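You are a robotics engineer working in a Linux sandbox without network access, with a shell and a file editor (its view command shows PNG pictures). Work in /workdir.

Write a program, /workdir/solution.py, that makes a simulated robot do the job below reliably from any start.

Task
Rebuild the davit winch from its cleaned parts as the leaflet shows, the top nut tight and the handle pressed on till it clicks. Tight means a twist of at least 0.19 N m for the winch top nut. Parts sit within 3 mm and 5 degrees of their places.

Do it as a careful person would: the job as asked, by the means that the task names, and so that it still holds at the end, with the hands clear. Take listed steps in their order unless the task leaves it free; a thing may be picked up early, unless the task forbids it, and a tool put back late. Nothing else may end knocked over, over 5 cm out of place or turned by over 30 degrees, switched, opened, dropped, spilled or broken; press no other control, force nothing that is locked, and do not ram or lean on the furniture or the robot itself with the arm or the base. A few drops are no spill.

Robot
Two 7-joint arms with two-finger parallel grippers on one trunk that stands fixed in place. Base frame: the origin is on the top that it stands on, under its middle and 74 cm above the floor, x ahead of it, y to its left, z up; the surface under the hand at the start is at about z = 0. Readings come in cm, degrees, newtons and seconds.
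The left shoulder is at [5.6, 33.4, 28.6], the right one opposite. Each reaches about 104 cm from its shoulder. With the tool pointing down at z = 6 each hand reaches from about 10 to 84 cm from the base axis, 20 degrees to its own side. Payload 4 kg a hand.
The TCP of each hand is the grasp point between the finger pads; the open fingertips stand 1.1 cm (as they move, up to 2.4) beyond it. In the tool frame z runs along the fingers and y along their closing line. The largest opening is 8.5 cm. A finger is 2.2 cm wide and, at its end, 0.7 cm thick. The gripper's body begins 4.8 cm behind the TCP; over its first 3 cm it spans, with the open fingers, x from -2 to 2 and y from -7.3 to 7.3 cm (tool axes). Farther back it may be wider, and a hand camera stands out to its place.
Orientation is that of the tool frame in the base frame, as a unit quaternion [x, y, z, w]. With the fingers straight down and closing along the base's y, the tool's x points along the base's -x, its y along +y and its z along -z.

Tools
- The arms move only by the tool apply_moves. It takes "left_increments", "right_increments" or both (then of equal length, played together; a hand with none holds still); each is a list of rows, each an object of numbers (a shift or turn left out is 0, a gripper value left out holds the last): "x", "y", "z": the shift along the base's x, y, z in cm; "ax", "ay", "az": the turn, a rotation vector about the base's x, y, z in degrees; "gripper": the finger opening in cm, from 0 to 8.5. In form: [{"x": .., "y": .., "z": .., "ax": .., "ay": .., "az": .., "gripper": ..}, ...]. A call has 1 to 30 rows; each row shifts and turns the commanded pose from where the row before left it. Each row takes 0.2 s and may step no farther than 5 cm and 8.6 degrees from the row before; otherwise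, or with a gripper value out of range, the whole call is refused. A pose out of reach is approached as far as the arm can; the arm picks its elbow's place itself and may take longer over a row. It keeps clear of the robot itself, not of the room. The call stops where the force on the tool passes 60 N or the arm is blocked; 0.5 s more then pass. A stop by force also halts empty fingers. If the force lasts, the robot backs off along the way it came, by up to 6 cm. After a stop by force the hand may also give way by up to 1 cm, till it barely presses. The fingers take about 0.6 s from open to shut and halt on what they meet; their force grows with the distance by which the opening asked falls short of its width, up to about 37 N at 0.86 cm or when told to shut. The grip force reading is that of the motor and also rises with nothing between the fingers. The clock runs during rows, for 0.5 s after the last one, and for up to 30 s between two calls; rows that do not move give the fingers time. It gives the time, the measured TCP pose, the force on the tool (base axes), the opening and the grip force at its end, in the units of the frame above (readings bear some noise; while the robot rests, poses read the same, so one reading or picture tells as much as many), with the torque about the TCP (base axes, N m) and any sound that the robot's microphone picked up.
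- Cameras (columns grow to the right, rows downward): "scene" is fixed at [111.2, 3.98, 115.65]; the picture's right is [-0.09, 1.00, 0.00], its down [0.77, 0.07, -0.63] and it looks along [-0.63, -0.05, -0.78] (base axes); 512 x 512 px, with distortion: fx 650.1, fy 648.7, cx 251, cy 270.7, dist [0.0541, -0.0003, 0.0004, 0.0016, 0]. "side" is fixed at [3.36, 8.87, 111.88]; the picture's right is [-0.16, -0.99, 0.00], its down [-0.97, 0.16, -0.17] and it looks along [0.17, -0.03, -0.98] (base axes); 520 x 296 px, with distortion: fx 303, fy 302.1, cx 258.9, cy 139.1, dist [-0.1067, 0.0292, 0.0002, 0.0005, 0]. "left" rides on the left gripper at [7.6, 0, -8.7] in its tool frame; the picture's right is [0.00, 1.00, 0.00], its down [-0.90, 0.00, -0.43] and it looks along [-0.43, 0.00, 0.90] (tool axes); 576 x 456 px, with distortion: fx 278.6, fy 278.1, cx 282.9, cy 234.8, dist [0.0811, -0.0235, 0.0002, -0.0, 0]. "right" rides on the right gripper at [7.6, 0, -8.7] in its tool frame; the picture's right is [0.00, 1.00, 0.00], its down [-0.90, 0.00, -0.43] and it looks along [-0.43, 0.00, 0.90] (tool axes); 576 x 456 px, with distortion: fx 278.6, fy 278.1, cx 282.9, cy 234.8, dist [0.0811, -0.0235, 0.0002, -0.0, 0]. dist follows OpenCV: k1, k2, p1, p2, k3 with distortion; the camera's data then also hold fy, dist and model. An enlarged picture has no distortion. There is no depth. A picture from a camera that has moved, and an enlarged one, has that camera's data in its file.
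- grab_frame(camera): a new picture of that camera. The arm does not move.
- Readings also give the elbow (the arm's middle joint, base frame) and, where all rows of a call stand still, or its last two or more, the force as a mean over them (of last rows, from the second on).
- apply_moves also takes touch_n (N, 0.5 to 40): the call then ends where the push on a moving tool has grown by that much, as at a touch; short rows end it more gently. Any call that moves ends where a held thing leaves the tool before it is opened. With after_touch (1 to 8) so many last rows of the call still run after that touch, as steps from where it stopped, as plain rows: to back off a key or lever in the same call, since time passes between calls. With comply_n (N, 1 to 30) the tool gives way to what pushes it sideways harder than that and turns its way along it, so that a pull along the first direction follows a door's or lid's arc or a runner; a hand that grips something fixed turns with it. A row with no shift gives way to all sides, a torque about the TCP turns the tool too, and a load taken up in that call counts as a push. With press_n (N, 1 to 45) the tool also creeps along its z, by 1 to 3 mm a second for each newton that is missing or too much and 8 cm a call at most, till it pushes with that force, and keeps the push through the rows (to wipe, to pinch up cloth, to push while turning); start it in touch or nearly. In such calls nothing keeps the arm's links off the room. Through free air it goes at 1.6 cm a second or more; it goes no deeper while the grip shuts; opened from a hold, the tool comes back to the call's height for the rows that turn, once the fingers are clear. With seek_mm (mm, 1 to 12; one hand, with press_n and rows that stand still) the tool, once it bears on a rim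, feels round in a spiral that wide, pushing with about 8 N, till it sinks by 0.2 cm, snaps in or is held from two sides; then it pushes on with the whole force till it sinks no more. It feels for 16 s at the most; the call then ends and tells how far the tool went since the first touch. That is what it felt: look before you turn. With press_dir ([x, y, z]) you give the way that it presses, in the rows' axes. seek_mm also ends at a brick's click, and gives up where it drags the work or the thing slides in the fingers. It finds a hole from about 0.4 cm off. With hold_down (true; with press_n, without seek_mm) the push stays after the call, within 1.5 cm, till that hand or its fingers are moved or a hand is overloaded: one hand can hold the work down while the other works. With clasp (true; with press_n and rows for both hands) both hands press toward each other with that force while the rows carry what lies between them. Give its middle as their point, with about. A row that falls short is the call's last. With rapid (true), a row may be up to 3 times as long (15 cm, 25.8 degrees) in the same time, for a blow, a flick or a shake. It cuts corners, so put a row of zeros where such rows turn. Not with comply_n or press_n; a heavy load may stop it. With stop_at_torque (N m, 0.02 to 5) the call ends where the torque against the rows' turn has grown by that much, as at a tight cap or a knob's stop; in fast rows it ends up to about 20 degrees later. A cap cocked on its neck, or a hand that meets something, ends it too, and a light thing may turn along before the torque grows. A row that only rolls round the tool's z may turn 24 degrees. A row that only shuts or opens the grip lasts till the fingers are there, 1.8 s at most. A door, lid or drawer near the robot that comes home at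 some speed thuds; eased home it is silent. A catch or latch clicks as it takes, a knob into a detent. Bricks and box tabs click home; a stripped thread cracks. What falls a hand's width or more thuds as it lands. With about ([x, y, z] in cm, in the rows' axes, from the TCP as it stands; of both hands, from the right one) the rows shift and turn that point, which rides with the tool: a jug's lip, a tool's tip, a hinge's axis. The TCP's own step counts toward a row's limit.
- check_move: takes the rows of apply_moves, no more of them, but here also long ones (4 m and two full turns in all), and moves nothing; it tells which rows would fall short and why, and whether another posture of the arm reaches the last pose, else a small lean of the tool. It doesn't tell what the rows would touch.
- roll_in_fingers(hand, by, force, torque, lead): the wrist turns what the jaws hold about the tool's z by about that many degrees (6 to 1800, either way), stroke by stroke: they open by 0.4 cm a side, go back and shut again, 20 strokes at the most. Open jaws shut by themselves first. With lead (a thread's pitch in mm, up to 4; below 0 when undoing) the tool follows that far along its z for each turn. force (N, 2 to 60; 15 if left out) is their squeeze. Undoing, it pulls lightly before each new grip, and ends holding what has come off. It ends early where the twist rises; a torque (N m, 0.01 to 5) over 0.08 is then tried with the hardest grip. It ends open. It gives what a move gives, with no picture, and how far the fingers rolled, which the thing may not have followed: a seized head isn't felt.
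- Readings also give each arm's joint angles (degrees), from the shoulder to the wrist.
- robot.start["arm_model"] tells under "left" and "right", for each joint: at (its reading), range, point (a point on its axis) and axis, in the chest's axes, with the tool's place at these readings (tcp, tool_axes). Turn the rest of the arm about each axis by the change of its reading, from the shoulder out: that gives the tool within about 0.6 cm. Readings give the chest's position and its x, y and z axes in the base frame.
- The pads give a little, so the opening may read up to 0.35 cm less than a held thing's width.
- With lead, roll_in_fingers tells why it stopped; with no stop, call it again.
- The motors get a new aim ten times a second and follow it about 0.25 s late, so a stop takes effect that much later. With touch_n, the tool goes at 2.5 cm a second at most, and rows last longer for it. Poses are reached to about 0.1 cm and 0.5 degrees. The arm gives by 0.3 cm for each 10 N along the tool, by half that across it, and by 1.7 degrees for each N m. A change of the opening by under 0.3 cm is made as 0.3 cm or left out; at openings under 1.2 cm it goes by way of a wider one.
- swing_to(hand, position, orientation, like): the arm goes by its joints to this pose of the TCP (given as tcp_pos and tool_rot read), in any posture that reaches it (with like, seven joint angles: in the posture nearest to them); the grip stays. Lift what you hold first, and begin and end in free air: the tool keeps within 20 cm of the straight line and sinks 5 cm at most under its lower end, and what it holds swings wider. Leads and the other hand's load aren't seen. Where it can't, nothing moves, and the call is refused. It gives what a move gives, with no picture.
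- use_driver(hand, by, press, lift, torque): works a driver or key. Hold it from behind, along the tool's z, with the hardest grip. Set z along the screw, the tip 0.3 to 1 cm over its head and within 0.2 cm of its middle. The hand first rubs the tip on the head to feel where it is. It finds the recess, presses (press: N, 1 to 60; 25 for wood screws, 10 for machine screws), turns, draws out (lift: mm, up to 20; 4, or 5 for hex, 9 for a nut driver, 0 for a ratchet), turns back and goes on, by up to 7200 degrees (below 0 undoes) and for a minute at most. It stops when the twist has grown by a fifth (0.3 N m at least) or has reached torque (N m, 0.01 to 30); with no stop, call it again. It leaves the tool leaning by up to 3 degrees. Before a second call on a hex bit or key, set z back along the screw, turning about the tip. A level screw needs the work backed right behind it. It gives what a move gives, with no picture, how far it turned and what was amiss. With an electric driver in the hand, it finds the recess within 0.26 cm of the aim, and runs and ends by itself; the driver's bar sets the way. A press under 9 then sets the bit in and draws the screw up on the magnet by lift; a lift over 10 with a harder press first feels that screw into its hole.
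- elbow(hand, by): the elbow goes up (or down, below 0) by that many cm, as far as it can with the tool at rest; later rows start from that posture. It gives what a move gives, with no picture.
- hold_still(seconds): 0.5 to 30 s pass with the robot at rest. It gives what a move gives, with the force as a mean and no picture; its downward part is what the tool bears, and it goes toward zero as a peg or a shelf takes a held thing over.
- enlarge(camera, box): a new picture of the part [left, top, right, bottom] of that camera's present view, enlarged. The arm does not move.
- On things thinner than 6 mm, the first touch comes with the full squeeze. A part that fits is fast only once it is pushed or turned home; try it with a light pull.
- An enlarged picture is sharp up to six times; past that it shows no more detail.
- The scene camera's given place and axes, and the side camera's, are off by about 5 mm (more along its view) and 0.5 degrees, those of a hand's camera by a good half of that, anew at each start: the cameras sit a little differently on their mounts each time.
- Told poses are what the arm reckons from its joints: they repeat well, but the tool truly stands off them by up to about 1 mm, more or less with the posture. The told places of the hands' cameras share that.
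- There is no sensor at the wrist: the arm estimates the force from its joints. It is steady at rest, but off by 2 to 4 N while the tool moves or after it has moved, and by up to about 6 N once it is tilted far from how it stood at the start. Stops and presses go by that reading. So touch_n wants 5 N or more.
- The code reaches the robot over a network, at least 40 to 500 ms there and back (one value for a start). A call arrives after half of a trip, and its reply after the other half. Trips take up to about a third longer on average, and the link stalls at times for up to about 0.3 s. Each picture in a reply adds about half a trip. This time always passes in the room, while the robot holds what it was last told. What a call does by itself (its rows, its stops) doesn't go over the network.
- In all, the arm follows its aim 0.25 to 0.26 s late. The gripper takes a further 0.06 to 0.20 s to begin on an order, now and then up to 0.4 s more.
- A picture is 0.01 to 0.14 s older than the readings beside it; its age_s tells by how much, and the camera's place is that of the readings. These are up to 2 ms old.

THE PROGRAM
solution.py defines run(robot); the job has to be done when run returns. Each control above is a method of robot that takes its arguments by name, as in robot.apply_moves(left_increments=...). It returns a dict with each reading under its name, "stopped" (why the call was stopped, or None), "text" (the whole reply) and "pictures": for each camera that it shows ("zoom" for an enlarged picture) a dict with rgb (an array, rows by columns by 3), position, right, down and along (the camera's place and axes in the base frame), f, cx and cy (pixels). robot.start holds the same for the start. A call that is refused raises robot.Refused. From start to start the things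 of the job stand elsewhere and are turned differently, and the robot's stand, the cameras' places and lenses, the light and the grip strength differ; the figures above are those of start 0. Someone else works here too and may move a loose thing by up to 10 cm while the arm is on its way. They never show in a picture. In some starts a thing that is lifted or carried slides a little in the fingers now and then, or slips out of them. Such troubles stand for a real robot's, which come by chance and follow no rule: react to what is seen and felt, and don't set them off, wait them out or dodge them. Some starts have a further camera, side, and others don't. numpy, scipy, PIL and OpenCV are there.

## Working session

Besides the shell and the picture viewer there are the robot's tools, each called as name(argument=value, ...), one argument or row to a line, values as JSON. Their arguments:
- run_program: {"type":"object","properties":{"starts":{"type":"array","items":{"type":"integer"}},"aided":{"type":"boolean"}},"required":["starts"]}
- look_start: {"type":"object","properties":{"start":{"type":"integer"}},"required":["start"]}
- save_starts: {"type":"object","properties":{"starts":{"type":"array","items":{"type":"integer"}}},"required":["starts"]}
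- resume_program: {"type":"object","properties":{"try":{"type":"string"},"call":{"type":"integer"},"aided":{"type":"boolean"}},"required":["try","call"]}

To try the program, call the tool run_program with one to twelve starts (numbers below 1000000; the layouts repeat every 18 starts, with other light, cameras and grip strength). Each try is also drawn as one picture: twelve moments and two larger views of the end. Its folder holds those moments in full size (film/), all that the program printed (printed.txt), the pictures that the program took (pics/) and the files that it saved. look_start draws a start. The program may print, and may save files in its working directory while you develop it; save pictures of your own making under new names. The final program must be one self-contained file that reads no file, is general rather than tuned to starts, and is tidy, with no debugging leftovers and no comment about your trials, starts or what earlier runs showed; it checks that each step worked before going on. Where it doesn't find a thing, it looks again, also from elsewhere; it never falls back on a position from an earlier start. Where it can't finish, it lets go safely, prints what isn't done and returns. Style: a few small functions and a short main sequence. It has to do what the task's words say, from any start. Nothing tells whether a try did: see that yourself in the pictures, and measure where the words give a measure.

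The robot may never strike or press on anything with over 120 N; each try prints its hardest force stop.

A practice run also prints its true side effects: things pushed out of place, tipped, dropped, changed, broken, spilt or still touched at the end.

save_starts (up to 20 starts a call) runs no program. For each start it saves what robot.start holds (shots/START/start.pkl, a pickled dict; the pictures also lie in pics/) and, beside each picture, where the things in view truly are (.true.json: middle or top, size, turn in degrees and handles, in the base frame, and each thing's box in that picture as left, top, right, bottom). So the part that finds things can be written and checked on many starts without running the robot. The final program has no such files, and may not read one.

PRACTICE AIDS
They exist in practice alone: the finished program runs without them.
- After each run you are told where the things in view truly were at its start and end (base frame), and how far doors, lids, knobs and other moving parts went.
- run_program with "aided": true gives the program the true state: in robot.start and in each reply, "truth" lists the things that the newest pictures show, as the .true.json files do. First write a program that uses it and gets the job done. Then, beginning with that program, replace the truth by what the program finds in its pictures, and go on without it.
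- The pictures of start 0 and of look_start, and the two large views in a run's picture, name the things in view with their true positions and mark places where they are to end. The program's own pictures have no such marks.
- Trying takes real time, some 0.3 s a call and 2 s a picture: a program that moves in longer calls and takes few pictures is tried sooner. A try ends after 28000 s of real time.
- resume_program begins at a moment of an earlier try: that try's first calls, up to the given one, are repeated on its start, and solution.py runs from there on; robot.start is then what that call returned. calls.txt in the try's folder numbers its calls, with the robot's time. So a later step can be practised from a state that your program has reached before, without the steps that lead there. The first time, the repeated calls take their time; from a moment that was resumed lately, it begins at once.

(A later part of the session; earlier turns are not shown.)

```bash
cd /workdir && cat /tmp/bash_jobs.1000/f22ed4639148/stdout | tail -80; cat /tmp/bash_jobs.1000/f22ed4639148/stderr | tail; wc -l src/*
```

```text
 reject 99 pawl 0.38 [48.43 9.36 1.9 ] lean 96 yaw 175 true pawl off [-0.97 -0.34 -0. ] tilt 0 yaw 21.0 | pawl:0.0/0.20 pawl:0.1/0.21 pawlL:0.5/0.26 lean 1.62
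 reject 203 spacer 0.18 [16.43 38.16 1.67] lean 90 yaw 99 true pawl off [0.73 0.16 1.17] tilt 90 yaw -68.0 | spacerL:-1.7/0.11 spacerL:-0.5/0.17 spacerL:-0.2/0.18 lean -0.39
 found 72 pawl 0.50 [ 53.66 -24.9 0.66] lean 102 yaw 113 true top nut off [-1.64 5.9 0.06] tilt 0 yaw 51.0 | pawlL:0.4/0.24 spacerL:0.8/0.25 pawlL:1.5/0.38 lean 2.52
 reject 115 pawl 0.35 [45.95 28.48 1.75] lean 89 yaw 157 true small gear off [-1.05 -0.42 -0.65] tilt 90 yaw 55.0 | bearingL:0.1/0.21 pawlL:0.8/0.30 pawlL:1.1/0.37 lean 1.24
 reject 40 bearing 0.26 [45.64 38.15 2.98] lean 89 yaw 105 true bearing off [-1.26 -0.95 0.48] tilt 0 yaw 86.0 | spacerL:-0.1/0.19 bearingL:0.0/0.20 pawlL:0.2/0.22 lean 0.76
 found 75 spacer 0.62 [ 53.85 -14.6 1.81] lean 102 yaw 90 true drum off [10.75 -2. -4.59] tilt 0 yaw -90.0 | bearingL:1.9/0.34 spacerL:2.3/0.35 spacerL:3.1/0.41 lean 5.03
 reject 76 pawl 0.37 [ 53.97 -29.17 0.64] lean 102 yaw 132 true top nut off [-1.03 -1.97 0.04] tilt 0 yaw -4.0 | pawl:-0.6/0.15 pawlL:-0.3/0.17 pawlL:-0.1/0.19 lean 1.51
 reject 88 pawl 0.37 [ 53.95 -29.4 0.77] lean 103 yaw 65 true top nut off [-1.05 -2.2 0.17] tilt 0 yaw -4.0 | spacerL:-0.5/0.15 pawlL:-0.1/0.19 pawlL:0.0/0.20 lean 1.52
 reject 110 bearing 0.26 [45.16 38.33 2.95] lean 90 yaw -80 true bearing off [-1.74 -0.77 0.45] tilt 0 yaw 86.0 | spacerL:-0.0/0.20 pawlL:0.1/0.21 bearingL:0.5/0.26 lean 0.44
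 found 55 handle 0.45 [42.07 1.09 3.43] lean 88 yaw -151 true pedestal off [ 5.07 1.09 -5.67] tilt 0 yaw -90.0 | handleL:3.2/0.25 handleL:5.9/0.32 handleL:6.1/0.32 lean 15.84
 found 63 handle 0.60 [15.4 -5.6 1.28] lean 90 yaw 64 true handle off [-0.4 -0.1 -0.02] tilt 90 yaw 91.0 | handle:5.1/0.27 handleL:5.5/0.32 handleL:24.1/0.60 lean 14.35
 reject 65 pawl 0.19 [15.67 19.68 0.48] lean 90 yaw -128 true pawl off [-0.63 -0.82 -0.22] tilt 0 yaw -31.0 | pawl:-0.4/0.16 pawlL:-0.3/0.16 pawlL:-0.1/0.19 lean -0.19
junk 93 [0.08, 0.08, 0.09, 0.09] [0.38, 0.38]
carrier 4 [0.68, 0.72, 0.72, 0.74] [0.72, 0.74]
spacer 4 [0.63, 0.86, 0.88, 0.89] [0.88, 0.89]
bearing 9 [0.47, 0.47, 0.57, 0.7] [0.76, 0.79]
small gear 15 [0.57, 0.58, 0.59, 0.59] [0.71, 0.81]
large gear 11 [0.45, 0.62, 0.62, 0.63] [0.71, 0.74]
pawl 15 [0.54, 0.6, 0.6, 0.6] [0.8, 0.82]
drum 4 [0.5, 0.57, 0.6, 0.62] [0.6, 0.62]
top plate 4 [0.57, 0.84, 0.84, 0.87] [0.84, 0.87]
top nut 4 [0.61, 0.66, 0.66, 0.7] [0.66, 0.7]
handle 4 [0.53, 0.6, 0.63, 0.64] [0.63, 0.64]

real	9m40.303s
user	17m59.101s
sys	0m30.328s
   80 src/10_poses.py
  173 src/20_shapes.py
   75 src/25_kinds.py
  205 src/30_views.py
  190 src/40_arms.py
   56 src/45_bench.py
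  165 src/48_find.py
  168 src/50_plan.py
  218 src/60_handling.py
 1330 total
```

```bash
cd /workdir && cat src/10_poses.py src/20_shapes.py src/25_kinds.py
```

```text
"""Rebuild the davit winch in the order of its leaflet.

Every part is found and measured by fitting its edges to pictures of the hand
cameras, which are first calibrated on the pedestal. Lengths are in cm, angles in
degrees and poses are 4 x 4 matrices. A part's origin is the foot of its bore.
"""
from dataclasses import dataclass, replace
from functools import cached_property
from itertools import product
from operator import itemgetter

import cv2
import numpy as np
from numpy.linalg import inv, norm
from scipy.optimize import least_squares
from scipy.spatial import cKDTree
from scipy.spatial.transform import Rotation


class Trouble(Exception):
    """A step did not work out."""


class Lost(Trouble):
    """A part has left the fingers."""


# ---------------------------------------------------------------- poses

def shift(x=0.0, y=0.0, z=0.0):
    pose = np.eye(4)
    pose[:3, 3] = x, y, z
    return pose


def turn(x=0.0, y=0.0, z=0.0):
    """The turn by a rotation vector."""
    pose = np.eye(4)
    pose[:3, :3] = cv2.Rodrigues(np.radians([x, y, z]))[0]
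    return pose


def apply(pose, points):
    return np.asarray(points, float) @ pose[:3, :3].T + pose[:3, 3]


def difference(start, end):
    """The shift and the rotation vector that lead from one pose to another."""
    spin = Rotation.from_matrix(end[:3, :3] @ start[:3, :3].T).as_rotvec(degrees=True)
    return np.r_[end[:3, 3] - start[:3, 3], spin]


def nudge(pose, step):
    """The pose after a shift and a turn about its own origin, both in base axes."""
    moved = turn(*step[3:]) @ pose
    moved[:3, 3] = pose[:3, 3] + step[:3]
    return moved


def at_height(pose, z):
    return shift(z=z - pose[2, 3]) @ pose


def lean_of(pose):
    return np.degrees(np.arccos(np.clip(pose[2, 2], -1, 1)))


def yaw_of(pose):
    return np.degrees(np.arctan2(-pose[0, 1], pose[1, 1]))


def wrap(angle):
    return (angle + 180) % 360 - 180


def pointing(yaw, tilt):
    """The tool pointing down, its body tilted toward yaw with the camera uppermost."""
    return turn(z=yaw) @ turn(y=tilt + 180)


# ---------------------------------------------------------------- shapes

def circle(radius, z, at=(0, 0), sides=48):
    angles = np.arange(sides) * 2 * np.pi / sides
    return np.c_[at[0] + radius * np.cos(angles), at[1] + radius * np.sin(angles), np.full(sides, z)]


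def polar(radius, angle):
    return radius * np.array([np.cos(np.radians(angle)), np.sin(np.radians(angle))])


def rod(*profile, at=(0, 0), sides=48):
    """A turned body from (radius, z) pairs, as convex solids given by two outlines each."""
    loops = [circle(radius, z, at, sides) for radius, z in profile]
    return list(zip(loops, loops[1:]))


def slab(outline, low, high, pose=np.eye(4)):
    return [tuple(apply(pose, [(x, y, z) for x, y in outline]) for z in (low, high))]


def box(xs, ys, zs, pose=np.eye(4)):
    (x0, x1), (y0, y1) = sorted(xs), sorted(ys)
    return slab([(x0, y0), (x1, y0), (x1, y1), (x0, y1)], *zs, pose)


def beads(starts, ends, spacing):
    """Evenly spread points on segments, with their directions, segment numbers and true spacing."""
    lengths = norm(ends - starts, axis=1)
    marks = np.r_[0, np.cumsum(lengths)]
    count = max(10, int(marks[-1] / spacing))
    along = (np.arange(count) + 0.5) * marks[-1] / count
    index = np.searchsorted(marks, along) - 1
    directions = (ends - starts)[index] / lengths[index, None]
    return starts[index] + directions * (along - marks[index])[:, None], directions, index, marks[-1] / count


class Shape:
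    """Convex solids with bores, and the edges that they show to a camera.

    A bore is (x, y, radius). Marks are further closed outlines to look for, and faint ones
    those that show less well. Of a plain shape's outlines only these two sorts count.
    """

    def __init__(self, solids, bores=(), marks=(), faint=(), plain=False, spacing=0.14):
        self.solids, self.bores = solids, bores
        self.corners = np.vstack([loop for solid in solids for loop in solid])
        self.size = np.ptp(self.corners, axis=0)
        self.middle = self.corners.min(0) + self.size / 2
        loops = [(loop, 1.0) for loop in marks] + [(loop, 0.5) for loop in faint]
        planes, edges = [], []
        for low, high in solids:
            sides = np.cross(np.roll(low, -1, 0) - low, high - low)
            normals = np.vstack([sides / norm(sides, axis=1)[:, None], (0, 0, -1), (0, 0, 1)])
            planes.append(np.c_[normals, -(normals * np.vstack([low, low[0], high[0]])).sum(1)])
            points, directions, index, gap = beads(low, high, 2 * spacing)
            edges.append((points, directions, normals[index], normals[(index - 1) % len(low)], 0.5 * gap))
            for loop, weight in ((high, 1.0), (low, 0.5)):
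                if not plain and not any(loop is known for known, _ in loops):
                    loops.append((loop, weight))
        for loop, weight in loops:
            points, directions, _, gap = beads(loop, np.roll(loop, -1, 0), spacing)
            edges.append((points, directions, directions, -directions, weight * gap))
        self.planes = np.vstack(planes)
        self.firsts = np.cumsum([0] + [len(group) for group in planes[:-1]])
        self.points, self.directions, *self.faces = (np.vstack([e[i] for e in edges]) for i in range(4))
        self.weights = np.concatenate([np.full(len(e[0]), e[4]) for e in edges])
        self.sharp = (self.faces[0] * self.faces[1]).sum(1) < 0.8
        self.cloud = self.points[np.unique(np.round(self.points / 0.3), axis=0, return_index=True)[1]]

    def hides(self, points, eye):
        """Which points the shape hides from the eye, all in its own frame."""
        rays = eye - points
        gap = -(points @ self.planes[:, :3].T + self.planes[:, 3] + 0.012)
        slope = rays @ self.planes[:, :3].T
        reach = gap / np.where(abs(slope) < 1e-9, 1e-9, slope)
        enter = np.maximum.reduceat(np.where(slope < 0, reach, 0), self.firsts, axis=1).clip(0, 1)
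        leave = np.minimum.reduceat(np.where(slope >= 0, reach, 1), self.firsts, axis=1).clip(0, 1)
        hit = enter < leave
        ends = [points[:, None, :2] + t[..., None] * rays[:, None, :2] for t in (enter, leave)]
        for x, y, radius in self.bores:
            hit &= np.maximum(*(norm(end - (x, y), axis=2) for end in ends)) > radius + 0.01
        return hit.any(1)

    def edges(self, eye):
        """The edge points seen from the eye, with their directions and the lengths that they count for."""
        rays = (eye - self.points) / norm(eye - self.points, axis=1)[:, None]
        facing = [(rays * face).sum(1) > 0 for face in self.faces]
        breadth = 1 - (rays * self.directions).sum(1) ** 2
        index = np.flatnonzero((self.sharp | (facing[0] != facing[1])) & (breadth > 0.05))
        index = index[~self.hides(self.points[index], eye)]
        return self.points[index], self.directions[index], (self.weights * breadth)[index]


def tube(radius, height, bore, mouth=None):
    mouth = mouth or bore
    rims = [circle(mouth, height)] + ([circle(bore, height + bore - mouth)] if mouth > bore + 0.07 else [])
    return Shape(rod((radius, 0), (radius, height)), [(0, 0, mouth)], rims, [circle(bore, 0)])


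def gear(tips, roots, bore, count, height=1.4, foot=0.325):
    flanks = (roots, -foot), (tips, -0.145), (tips, 0.145), (roots, foot)
    teeth = [slab([polar(radius, (k + part) * 360 / count) for radius, part in flanks], 0, height)[0] for k in range(count)]
    low, high = map(np.vstack, zip(*teeth))
    return Shape(rod((roots, 0), (roots, height), sides=24) + teeth, [(0, 0, bore)],
                 [high, circle(bore, height)], [low, circle(bore, 0)], True, 0.1)


PIN_RING = 3.25
PAWL_SEATS = [turn(z=48 + 120 * k) @ shift(3.39, 0, 0.4) @ turn(z=102.3) for k in range(3)]


def pedestal_shape():
    solids = box((-7.5, 7.5), (-7.5, 7.5), (0, 0.83))
    solids += rod((6.17, 0.83), (6.17, 1.37)) + rod((5.46, 1.37), (5.46, 1.97))
    solids += rod((1.2, 1.97), (1.2, 12.33), (1.06, 12.48)) + rod((0.9, 12.48), (0.9, 14.15), (0.78, 14.3))
    solids += rod((0.655, 14.3), (0.655, 15.65), (0.524, 15.8), sides=8)
    for k in range(3):
        solids += rod((0.4, 1.97), (0.4, 4.12), (0.27, 4.27), at=polar(PIN_RING, 120 * k), sides=24)
    bolts = [circle(0.255, 1.62, polar(5.865, 30 + 60 * k)) for k in range(6)]
    return Shape(solids, marks=bolts, spacing=0.25)


def carrier_shape():
    solids = rod((4.49, 0), (4.49, 0.4)) + rod((1.76, 0.4), (1.76, 1.85))
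    for seat in PAWL_SEATS:
        solids += rod((0.25, 0.4), (0.25, 1.45), (0.12, 1.6), at=seat[:2, 3], sides=16)
        solids += [rib for side in (1, -1) for rib in box((0.74, 1.57), (0.58 * side, 0.76 * side), (0, 0.39), seat)]
    holes = [(*polar(PIN_RING, 120 * k), 0.44) for k in range(3)]
    rims = [circle(1.34, 1.85), circle(1.24, 1.75)] + [circle(r, 0.4, (x, y)) for x, y, r in holes] * 2
    return Shape(solids, [(0, 0, 1.34)] + holes, rims, spacing=0.2)


def pawl_shape():
    outline = [(1.83, 0.285)] + [polar(0.585, angle) for angle in np.linspace(80, 280, 17)] + [(1.83, -0.285)]
    return Shape(slab(outline, 0, 1.4), [(0, 0, 0.283)], [circle(0.283, 1.4)] * 2, [circle(0.283, 0)], spacing=0.1)


def drum_shape():
    solids = rod((5.3, 0), (5.3, 3.2), (4.9, 4.3), (2.4, 5.6), (2.4, 9.3), (2.92, 9.7), (2.92, 10.3), (2.75, 10.46))
    marks = [circle(1.81, 10.46), circle(2.75, 10.46), circle(2.92, 10.3)]
    return Shape(solids, [(0, 0, 1.81)], marks, [circle(5.3, 0), circle(5.2, 3.6)], True, 0.25)


def handle_shape():
    bar = [np.array([(1, bevel - 0.9, z), (14, bevel - 0.71, z), (14, 0.71 - bevel, z), (1, 0.9 - bevel, z)])
           for z, bevel in ((0.45, 0), (1.25, 0), (1.37, 0.11))]
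    hub, foot = rod((1.29, 0), (1.29, 1.68)), rod((1.15, 0), (1.15, 1.5), at=(15, 0))
    knob = rod((1.0, 1.5), (1.26, 2.7), (1.26, 6.5), (1.05, 7.3), (0.85, 7.4), at=(15, 0))
    marks = [hub[0][1], bar[2], *[circle(0.675, 1.7, sides=8)] * 2]
    faint = [hub[0][0], bar[0], bar[1], *foot[0], knob[-1][0]]
    return Shape(hub + list(zip(bar, bar[1:])) + foot + knob, [(0, 0, 0.66)], marks, faint, True, 0.2)


def finger_reach(opening):
    """How far the fingertips stand beyond the TCP."""
    return np.sqrt(5.7 ** 2 - (opening / 2 - 0.6) ** 2) - 3.3


def finger_boxes(opening):
    half, tip = opening / 2, finger_reach(opening)
    links = [(1.1, 0, 0.7, 3.75, 0), (0.75, 0.7, 1.35, 4, 0.6), (1.45, 0, 3.2, 5.6, 3.75), (2, 0, 3.9, 7.5, 5.2)]
    return [((-x, x), (side * (half + inner), side * min(half + outer, 7.3)), (tip - back, tip - front))
            for x, inner, outer, back, front in links for side in (1, -1)]


# The hand with its camera, and the gap between them through which the camera sees the fingers.
HAND_BOXES = [((-2, 2), (-7.3, 7.3), (-9.8, -4.8)), ((-3.8, 3.8), (-4.6, 4.6), (-14, -9.8)),
              ((-4.6, 4.6), (-4.6, 4.6), (-30, -14)), ((-5.8, -3.2), (-1.7, 1.7), (-12, -8.2)),
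              ((6.4, 10.3), (-2, 2), (-12.3, -8.2)), ((3.7, 7), (-1, 1), (-13, -10)),
              ((3.7, 8), (-4.6, 4.6), (-17, -13.8)), ((2, 6.4), (-1, 1), (-8.2, -6.8))]


# ---------------------------------------------------------------- parts

@dataclass(eq=False)
class Kind:
    """A sort of part, the same after a turn by its period (0 if round), which may also lie in other ways.

    It is gripped across its width with the lowest point of the pads at the grip point,
    at one of the tilts, and at one of the yaws or at any. If only a piece of it is fit to be pinched, that is its core.
    """
    name: str
    shape: Shape
    period: float
    lying: tuple
    width: float = 0.0
    grip: tuple = (0, 0, 0.25)
    tilts: tuple = (0, 26, 38, 45, 52, 60)
    yaws: tuple = ()
    core: list = None

    @property
    def rests(self):
        return [(np.eye(4), self.period)] + [(rest, 360) for rest in self.lying]


def on_side(*rolls):
    return [turn(x=90) @ turn(z=roll) for roll in rolls]


PEDESTAL = Kind("pedestal", pedestal_shape(), 90, ())
LARGE_GEAR = Kind("large gear", gear(2.05, 1.835, 1.228, 25), 14.4, on_side(0, 7.2), 4.1)
SMALL_GEAR = Kind("small gear", gear(1.34, 1.13, 0.428, 16), 22.5, on_side(0, 11.25), 2.65)
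CARRIER = Kind("carrier", carrier_shape(), 120, (), 3.52, (0, 0, 0.65), core=rod((1.76, 0.4), (1.76, 1.85)))
PAWL = Kind("pawl", pawl_shape(), 360, on_side(-9.4), 2.45, (0.64, 0, 0.25), yaws=(90, 270))
BEARING = Kind("bearing", tube(1.76, 2.6, 1.235, 1.29), 0, on_side(0), 3.52, (0, 0, 0.8))
SPACER = Kind("spacer", tube(1.685, 1.6, 1.235, 1.336), 0, on_side(0), 3.37, (0, 0, 0.3))
DRUM = Kind("drum", drum_shape(), 0, (), 5.8, (0, 0, 8.8), (0,), core=rod((2.9, 8.2), (2.9, 10.3)))
PLATE = Kind("top plate", tube(2.6, 0.4, 0.94, 1.04), 0, (), 5.2, (0, 0, -0.1), (0,))
NUT = Kind("top nut", gear(1.755, 1.64, 0.93, 30, 1.2, 0.39), 12, on_side(0, 6), 3.46, (0, 0, 0.3), (0,))
HANDLE = Kind("handle", handle_shape(), 360, (turn(x=90), turn(x=-90)), 1.72, (6.5, 0, 0.35), (0,), (0,),
              box((6.5, 8.5), (-0.83, 0.83), (0.45, 1.37)))
SMALL_KINDS = LARGE_GEAR, SMALL_GEAR, PAWL, BEARING, SPACER, NUT
BIG_KINDS = DRUM, HANDLE, CARRIER, PLATE


@dataclass(eq=False)
class Step:
    """A part, its seat on the pedestal, the top of the pin or shaft that it goes over, and how far short it is let go."""
    kind: Kind
    seat: np.ndarray
    top: float = 15.8
    short: float = 0.0


# The order of the leaflet. The small gears are turned so that they mesh with the large one.
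STEPS = [Step(LARGE_GEAR, shift(z=1.97)),
         *[Step(SMALL_GEAR, shift(*polar(PIN_RING, angle), 1.97) @ turn(z=11.25 + angle * 41 / 16), 4.27) for angle in (0, 120, 240)],
         Step(CARRIER, shift(z=3.4)),
         *[Step(PAWL, shift(z=3.48) @ seat, 5.05) for seat in PAWL_SEATS],
         Step(BEARING, shift(z=5.26)), Step(SPACER, shift(z=7.86)), Step(BEARING, shift(z=9.46)),
         Step(DRUM, shift(z=1.97)), Step(PLATE, shift(z=12.48), short=0.5), Step(NUT, shift(z=12.88), short=1.3),
         Step(HANDLE, shift(z=14.4) @ turn(z=-90))]


@dataclass(eq=False)
class Part:
    kind: Kind
    pose: np.ndarray
    support: float = 0.0
    seated: bool = False

    @property
    def middle(self):
        return apply(self.pose, self.kind.shape.middle)
```

```bash
cd /workdir && cat src/30_views.py src/40_arms.py
```

```text
# ---------------------------------------------------------------- pictures

MARGIN = 185


def grain(colours):
    """The edges of an image as complex numbers: twice their normal's angle, and a size that tends to 1."""
    slope = cv2.Sobel(colours, -1, 0, 1) / 4 + 1j * cv2.Sobel(colours, -1, 1, 0) / 4
    floor = 6 + 0.08 * colours.mean(2)
    return (slope ** 2).sum(2) / ((abs(slope) ** 2).sum(2) + floor ** 2)


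class View:
    """A hand camera's enlarged picture round a point, with the shapes that stand in its way."""

    def __init__(self, arm, picture, point):
        self.arm, self.point = arm, np.array(point, float)
        self.image = cv2.GaussianBlur(picture["rgb"].astype(np.float32), (0, 0), 0.8)
        self.size = np.array(self.image.shape[1::-1])
        self.focal, self.centre = picture["f"], np.array([picture["cx"], picture["cy"]])
        self.told = shift(*picture["position"])
        axes = np.array([picture["right"], picture["down"], picture["along"]])
        self.told[:3, :3] = Rotation.from_matrix(axes.T).as_matrix()
        fingers = Shape([solid for spans in finger_boxes(arm.opening) for solid in box(*spans)], spacing=5)
        self.screens = [(fingers, arm.pose)]
        self.cover([])

    @property
    def camera(self):
        return self.told @ self.arm.mount

    @property
    def eye(self):
        return self.camera[:3, 3]

    def project(self, points):
        local = apply(inv(self.camera), points)
        return local[..., :2] / local[..., 2:].clip(1) * self.focal + self.centre

    def ground(self, pixel, z):
        """The point at that height which a pixel shows."""
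        ray = self.camera[:3, :3] @ np.r_[(pixel - self.centre) / self.focal, 1]
        return self.eye + ray * (z - self.eye[2]) / min(ray[2], -0.1)

    def pixel(self, point):
        """The size of a pixel at that point."""
        return apply(inv(self.camera), point)[2] / self.focal

    def shows(self, points):
        pixels = self.project(points)
        seen = ((pixels > 3) & (pixels < self.size - 4)).all(1)
        for shape, pose in self.screens:
            seen &= ~shape.hides(apply(inv(pose), points), apply(inv(pose), self.eye))
        return seen

    def sample(self, pixels):
        return cv2.remap(self.image, pixels.astype(np.float32), None, cv2.INTER_LINEAR, borderMode=cv2.BORDER_REPLICATE)

    def screen(self, things, points):
        """Allow for those of the placed shapes that hide some of these points."""
        self.screens += [(shape, pose) for shape, pose in things
                         if shape.hides(apply(inv(pose), points), apply(inv(pose), self.eye)).any()]

    def cover(self, things, decks=True):
        """Leave these placed shapes out of all searching; of decks, which may bear a part, perhaps only the outline."""
        free = np.ones(self.size[::-1], np.uint8)
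        for shape, pose in things:
            for solid in shape.solids:
                loops, size = self.project(apply(pose, solid)).astype(np.int32), np.ptp(np.vstack(solid), axis=0)
                if decks or size[1] < 8 or size[2] > 1:
                    cv2.fillConvexPoly(free, cv2.convexHull(np.vstack(loops)), 0)
                else:
                    cv2.polylines(free, loops, True, 0)
        self.free, self.maps = cv2.erode(free, np.ones((9, 9)), borderValue=0), {}

    @cached_property
    def cell(self):
        return np.clip(1.5 * self.pixel(self.point), 0.06, 0.15)

    @cached_property
    def grid(self):
        """The x and y of the cells of a map that covers the picture."""
        corners = np.array([self.ground(self.size * corner, self.point[2])[:2] for corner in product((0, 1), repeat=2)])
        middle, cell = self.point[:2], self.cell
        low, high = np.maximum(corners.min(0), middle - 250 * cell), np.minimum(corners.max(0), middle + 250 * cell)
        return np.stack(np.meshgrid(*map(np.arange, low, high, (cell, cell)), indexing="ij"), axis=2)

    def edge_map(self, z, slant):
        """How clearly an edge runs at that slant through each cell, if it lies at that height."""
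        if z not in self.maps:
            pixels = self.project(np.dstack([self.grid, np.full(self.grid.shape[:2], z)]))
            free = cv2.remap(self.free, pixels.astype(np.float32), None, cv2.INTER_NEAREST)
            self.maps[z] = free * grain(cv2.GaussianBlur(self.sample(pixels), (0, 0), 0.5))
        if (z, slant) not in self.maps:
            match = (-self.maps[z] * np.exp(-2j * np.radians(slant))).real.clip(0).astype(np.float32) ** 2
            self.maps[z, slant] = np.pad(cv2.GaussianBlur(match, (0, 0), 0.6), MARGIN)
        return self.maps[z, slant]

    def edges_near(self, points, directions, spread):
        """Across each projected edge: its normal, the nearest step in colour, and how clear that is."""
        pixels = self.project(points)
        along = self.project(points + 0.01 * directions) - pixels
        along /= norm(along, axis=1)[:, None] + 1e-9
        across = along[:, ::-1] * (1, -1)
        offsets = np.arange(-np.ceil(3 * spread) - 2, np.ceil(3 * spread) + 2.1, 0.5)
        line = pixels[:, None] + offsets[:, None] * across[:, None]
        left, middle, right = (self.sample(line + k * along[:, None]) for k in (-1, 0, 1))
        colours = (left + middle + right) / 3
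        steps = norm(colours[:, 4:] - colours[:, :-4], axis=2)
        before, step, after = steps[:, :-2], steps[:, 1:-1], steps[:, 2:]
        peak = (step > before) & (step >= after)
        places = offsets[3:-3] + 0.25 * peak * (before - after) / np.minimum(before + after - 2 * step, -1e-6)
        floor = np.hypot(5 + 0.06 * colours.mean(2), 1.5 * norm(left - right, axis=2))[:, 3:-3]
        clear = peak * step ** 2 / (step ** 2 + floor ** 2) * np.exp(-0.5 * (places / spread) ** 2)
        best = np.arange(len(points)), clear.argmax(1)
        return across, pixels + across * places[best][:, None], clear[best]


def visible_edges(view, shape, pose):
    """The shape's edges in the picture, in its own frame, and their share of all its edges."""
    points, directions, weights = shape.edges(apply(inv(pose), view.eye))
    seen = view.shows(apply(pose, points))
    return points[seen], directions[seen], weights[seen], weights[seen].sum() / weights.sum()


def support(view, shape, pose):
    """How well the picture bears out the shape's edges in all directions, from 0 to 1, and their length."""
    points, directions, weights, share = visible_edges(view, shape, pose)
    if share < 0.1:
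        return 0.0, 0.0
    spread = max(1.0, 0.025 / view.pixel(pose[:3, 3]))
    across, _, clear = view.edges_near(apply(pose, points), directions @ pose[:3, :3].T, spread)
    mean = np.average(clear, weights=weights)
    bias = abs(np.average((clear - mean) * (across @ (1, 1j)) ** 2, weights=weights))
    return (mean - bias) * min(1, share / 0.4), weights.sum()


def fit(view, shape, guess, slack, reach=0.15):
    """The pose that lays the shape's edges on the picture's.

    Slack tells how far off the guess may be sideways, in height, in lean and in yaw,
    and reach how far from it the edges are looked for.
    """
    pose, slack = guess, np.array(slack, float)[[0, 0, 1, 2, 2, 3]]
    widest = max(2.0, reach / view.pixel(guess[:3, 3]))
    for number, spread in enumerate(np.geomspace(widest, 1.0, 7)):
        if number % 3 == 0:
            points, directions, weights, share = visible_edges(view, shape, pose)
        if share < 0.1:
            break
        across, targets, clear = view.edges_near(apply(pose, points), directions @ pose[:3, :3].T, spread)
        for _ in range(3):
            misses = [((view.project(apply(nudge(pose, step), points)) - targets) * across).sum(1)
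                      for step in np.vstack([np.zeros(6), 1e-3 * np.eye(6)])]
            slopes = (np.array(misses[1:]) - misses[0]) / 1e-3
            trust = 7 * weights * clear / (spread ** 2 + 4 * misses[0] ** 2)
            normal = (slopes * trust) @ slopes.T + np.diag(slack ** -2)
            pull = (slopes * trust) @ misses[0] + difference(guess, pose) / slack ** 2
            pose = nudge(pose, -np.linalg.solve(normal, pull))
    return pose


def edge_scores(view, shape, pose, eye, window):
    """How well the shape's edges, as they look from the eye, match the picture with the shape on each cell of the window."""
    points, directions, weights = shape.edges(apply(inv(pose), eye))
    picks = np.searchsorted(np.cumsum(weights), (np.arange(100) + 0.5) / 100 * weights.sum())
    points, directions = apply(pose, points[picks]), directions[picks] @ pose[:3, :3].T
    rays, levels = (eye - points) / (eye - points)[:, 2:], np.round(points[:, 2:] / 0.4) * 0.4
    slants = np.round(np.angle((directions - rays * directions[:, 2:]) @ (1, 1j, 0), deg=True) / 15).astype(int) % 12
    steps = np.round((points + rays * (levels - points[:, 2:]))[:, :2] / view.cell).astype(int) + MARGIN
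    sums = np.zeros((12, *view.grid[window].shape[:2]), np.float32)
    for (i, j), z, slant in zip(steps, levels[:, 0], slants):
        sums[slant] += view.edge_map(z, 15 * slant)[i:, j:][window]
    turns = np.exp(2j * np.radians(np.arange(0, 180, 15))).astype(np.complex64)
    return (sums.sum(0) - abs(np.tensordot(turns - turns[slants].mean(), sums, 1))) / 100


def search(view, shape, rest, period, level, near=None):
    """The two likeliest poses, after their scores, of a shape that rests in this way on that level, perhaps near a point."""
    corners = apply(rest, shape.corners)
    low, high = corners.min(0), corners.max(0)
    rest = shift(*-(low + high)[:2] / 2, level - low[2]) @ rest
    eye, middle, radius = ((0, 0, 300), (0, 0), 999) if near is None else (view.eye - near * (1, 1, 0), near[:2], 2 + shape.size[0] / 5)
    cells = np.nonzero(abs(view.grid - middle).max(2) < radius)
    window, found, best = tuple(slice(index.min(initial=999), index.max(initial=-1) + 1) for index in cells), [], []
    for yaw in np.arange(0, period or 1, min(period / 3 or 1, 10, 500 * view.cell / norm((high - low)[:2]))) if len(cells[0]) else []:
        scores = edge_scores(view, shape, turn(z=yaw) @ rest, eye, window)
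        peaks = np.argwhere((scores >= cv2.dilate(scores, np.ones((19, 19)))) & (scores > 0.5 * scores.max()))
        found += [(scores[i, j], view.grid[window][i, j], yaw) for i, j in peaks]
    for score, place, yaw in sorted(found, key=itemgetter(0), reverse=True):
        if len(best) < 2 and all(norm(place - other[1]) > 1 or abs(wrap(yaw - other[2])) > 25 for other in best):
            best.append((score, place, yaw))
    return [(score, shift(*place) @ turn(z=yaw) @ rest) for score, place, yaw in best]


def busiest(view):
    """The pixel round which the most edges run in all directions, and their share of its surroundings."""
    edges = grain(view.image)
    edges *= abs(edges) ** 2 * view.free
    spread = 0.8 / view.pixel(view.point)
    total, real, imaginary = (cv2.GaussianBlur(part, (0, 0), spread) for part in (abs(edges), edges.real, edges.imag))
    _, share, _, pixel = cv2.minMaxLoc((total - np.hypot(real, imaginary)) * view.free)
    return np.array(pixel), share


# ---------------------------------------------------------------- arms

CAMERA = np.array([7.6, 0, -8.7])
CAMERA_AXES = np.array([[0, 1, 0], [-0.903, 0, -0.43], [-0.43, 0, 0.903]])
CARRY = 22.0


@dataclass
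class Load:
    """A part in the hand: its pose there, its width between the pads, and the tool's pose when it was taken."""
    part: Part
    pose: np.ndarray
    width: float
    origin: np.ndarray


class Arm:
    """One arm with its gripper and camera."""

    def __init__(self, robot, name):
        self.robot, self.name, self.side = robot, name, 1 if name == "left" else -1
        model = robot.start["arm_model"][name]
        joints = np.array(model["point"]) + robot.start["chest position"]
        self.shoulder = np.r_[joints[0, :2], joints[1, 2]]
        self.links = norm(joints[3] - joints[1]), norm(joints[5] - joints[3])
        self.wrist = norm(np.subtract(model["tcp"], model["point"][5]))
        self.lens = robot.start["pictures"][name]
        self.mount, self.aim, self.load, self.clicked = np.eye(4), np.eye(4), None, False
        self.read(robot.start)

    def read(self, reply):
        self.reply = reply
        self.pose = shift(*reply[self.name + "_tcp_pos"])
        self.pose[:3, :3] = Rotation.from_quat(reply[self.name + "_tool_rot"]).as_matrix()
        self.opening = reply[self.name + "_opening"]
        self.force = np.array(reply[self.name + "_contact_force"])
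        self.joints = np.array(reply[self.name + "_joint angles"])

    def posture(self, *tools):
        """The strain of the easiest elbow place for all these tool poses, and the first one's joints."""
        upper, fore = self.links
        swivels = np.radians(np.arange(-60, 61, 15))[:, None]
        strain, sets = abs(swivels[:, 0]) * 0.5, []
        for tool in tools:
            span = tool[:3, 3] - self.wrist * tool[:3, 2] - self.shoulder
            length = norm(span)
            if not upper - fore < length < upper + fore:
                return np.inf, None
            bend = np.degrees(np.arccos((length ** 2 - upper ** 2 - fore ** 2) / (2 * upper * fore)))
            rise = np.arccos((upper ** 2 + length ** 2 - fore ** 2) / (2 * upper * length))
            ahead = span / length
            up = np.array([0, 0, 1]) - ahead[2] * ahead + (1e-6, 0, 0)
            out = (np.cos(swivels) * up + np.sin(swivels) * np.cross(up, ahead)) / norm(up)
            axis, bone = np.cross(out, ahead), np.cos(rise) * ahead + np.sin(rise) * out
            frame = np.stack([np.cross(axis, bone), axis, bone], axis=2)
            hand = (frame @ turn(y=bend)[:3, :3]).transpose(0, 2, 1) @ (tool @ turn(z=180))[:3, :3]
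            joints = np.c_[euler(frame, 2, 90), np.full(len(frame), bend), euler(hand, 0, 125)]
            joints *= (-self.side, 1, self.side, 1, self.side, 1, self.side)
            room = np.array([175, 126, 175, 145, 175, 117, 175]) - abs(joints)
            room[:, 3] = 2 * np.minimum(room[:, 3], bend - 15)
            jump = abs(joints - sets[0]).max(1) if sets else 0
            strain = strain + (np.maximum(0, 1 - room / 30) ** 2).sum(1) * 2 + np.maximum(0, 1 - abs(joints[:, 5]) / 25)
            strain[(room.min(1) < 4) | (jump > 150)] = np.inf
            sets.append(joints)
        return strain.min(), sets[0][strain.argmin()]

    def rows(self, poses, step):
        rows, start = [], self.pose
        for pose in poses:
            way = difference(start, pose)
            count = int(max(norm(way[:3]) / step, norm(way[3:]) / 8.4)) + 1
            rows += [dict(zip(("x", "y", "z", "ax", "ay", "az"), (way / count).tolist()))] * count
            start = pose
        return rows

    def play(self, rows, **options):
        self.read(self.robot.apply_moves(**{self.name + "_increments": rows}, **options))
        log('    play', self.name, len(rows), options, self.reply['t'], self.pose[:3, 3], self.force, self.opening, self.reply['stopped'], self.reply.get('heard', ''))  # DEV
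        self.clicked |= any(sound in self.reply.get("heard", "") for sound in ("snap", "click"))
        if self.load and (self.opening < 0.5 or "left the tool" in (self.reply["stopped"] or "")):
            raise Lost(f"the {self.load.part.kind.name} is not in the fingers")

    def move(self, *poses, step=4.5, **options):
        """Go straight through the poses; tell whether the last one was reached."""
        rows = self.rows(poses, step)
        for first in range(0, len(rows), 30):
            self.play(rows[first:first + 30], **options)
            if self.reply["stopped"]:
                return False
        miss = difference(self.pose, poses[-1])
        return norm(miss[:3]) < 0.7 and norm(miss[3:]) < 2.5

    def settle(self, pose):
        """Go to a pose close by as exactly as the arm can."""
        for _ in range(4):
            self.move(pose, step=1.5)
            miss = difference(self.pose, pose)
            if norm(miss[:2]) < 0.05 and norm(miss[3:]) < 0.5:
                break

    def grip(self, opening):
        self.play([{"gripper": min(float(opening), 8.5)}])

    def raised(self, tool, more=0):
        """The pose lifted until the hand and its load clear all that stands on the tray."""
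        hanging = self.load.pose[2, 3] if self.load else 0
        return at_height(tool, max(tool[2, 3], CARRY + more + max(0, hanging - 3)))

    def rise(self, more=0):
        if self.raised(self.pose, more)[2, 3] > self.pose[2, 3] + 1:
            self.move(self.raised(self.pose, more))

    def wound_yaw(self, tool, last_joint):
        """The tool's yaw, counted in the turn that this angle of the last joint stands for."""
        span = tool[:2, 3] - self.wrist * tool[:2, 2] - self.shoulder[:2]
        rough = np.degrees(np.arctan2(span[1], span[0])) + self.side * (180 - last_joint)
        return rough + wrap(yaw_of(tool) - rough)

    def route(self, goal, joints):
        """Poses from here to the goal: up, across and down. Long turns are made upright, in the open."""
        yaws = self.wound_yaw(self.pose, self.joints[6]), self.wound_yaw(goal, joints[6])
        start, end = self.raised(self.pose), self.raised(goal)
        if norm(difference(self.pose, goal)[[0, 1, 3, 4, 5]] * (10, 10, 1, 1, 1)) < 25:
            return [at_height(self.pose, max(self.pose[2, 3], goal[2, 3])), goal]
        if abs(yaws[1] - yaws[0]) < 50:
            return [start, end, goal]
        middle = np.array([35, 16 * self.side, 50])
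        places = [middle + np.clip(tool[:3, 3] - middle, (-9, -28, -28), (9, 28, 0)) for tool in (start, end)]
        turning = np.linspace(*np.c_[places, yaws], int(abs(yaws[1] - yaws[0]) / 40) + 2)
        return [start, *[shift(x, y, z) @ pointing(yaw, 0) for x, y, z, yaw in turning], end, goal]

    def travel(self, goal, *onward):
        """Go to a pose above the work, in a posture from which the onward poses can be reached."""
        self.aim = (goal, *onward)[-1]
        strain, joints = self.posture(goal, *onward)
        if strain == np.inf:
            raise Trouble("a pose is out of reach")
        if self.move(*self.route(goal, joints)) and self.can_follow(*onward):
            return
        log('SWING', self.name, goal[:3, 3], self.joints, joints)  # DEV
        if self.reply["stopped"]:
            raise Trouble("the arm met something on its way")
        self.rise(6)
        high = self.raised(goal, 6)
        try:
            self.read(self.robot.swing_to(hand=self.name, position=high[:3, 3].tolist(), like=joints.tolist(),
                                          orientation=Rotation.from_matrix(high[:3, :3]).as_quat().tolist()))
        except self.robot.Refused:
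            raise Trouble("the arm cannot swing there") from None
        if not (self.move(goal) and self.can_follow(*onward)):
            raise Trouble("the arm does not get there")

    def park(self):
        spot = shift(34, 50 * self.side, 42) @ pointing(150 * self.side, 0)
        if norm(difference(self.pose, spot)) > 5:
            self.travel(spot)

    def can_follow(self, *poses):
        return not poses or "fall short" not in self.robot.check_move(
            **{self.name + "_increments": self.rows(poses, 30)[:30]})["text"]

    def rest(self):
        self.read(self.robot.hold_still(seconds=0.5))

    def look(self, point, width):
        """An enlarged picture of about that width around the point."""
        x, y, depth = CAMERA_AXES @ (apply(inv(self.pose), point) - CAMERA)
        lens, ray = self.lens, np.array([x, y]) / depth
        stretch = 1 + lens["dist"][0] * (ray @ ray) + lens["dist"][1] * (ray @ ray) ** 2
        size = np.array(lens["rgb"].shape[1::-1], float)
        half = size / 2 * np.clip(width / depth * lens["f"] / size[0], 1 / 6, 1)
        middle = np.clip(ray * stretch * lens["f"] + (lens["cx"], lens["cy"]), half, size - half)
        reply = self.robot.enlarge(camera=self.name, box=[*(middle - half).tolist(), *(middle + half).tolist()])
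        return View(self, reply["pictures"]["zoom"], point)


def euler(frames, which, limit):
    """Angles about z, y and z, on the branch that keeps one of them within the limit."""
    angles = np.degrees(np.c_[np.arctan2(frames[:, 1, 2], frames[:, 0, 2]), np.arccos(frames[:, 2, 2].clip(-1, 1)),
                              np.arctan2(frames[:, 2, 1], -frames[:, 2, 0])])
    return np.where(abs(angles[:, [which]]) > limit, wrap(angles * (1, -1, 1) + (180, 0, 180)), angles)


def viewpoint(point, distance, yaw, tilt, inward=5):
    """The tool pose that shows the point at that distance, so many degrees inward of the tool's z."""
    tool = pointing(yaw, tilt)
    ray = np.array([-np.sin(np.radians(inward)), 0, np.cos(np.radians(inward))])
    return shift(*(point - tool[:3, :3] @ (CAMERA + distance * ray))) @ tool
```

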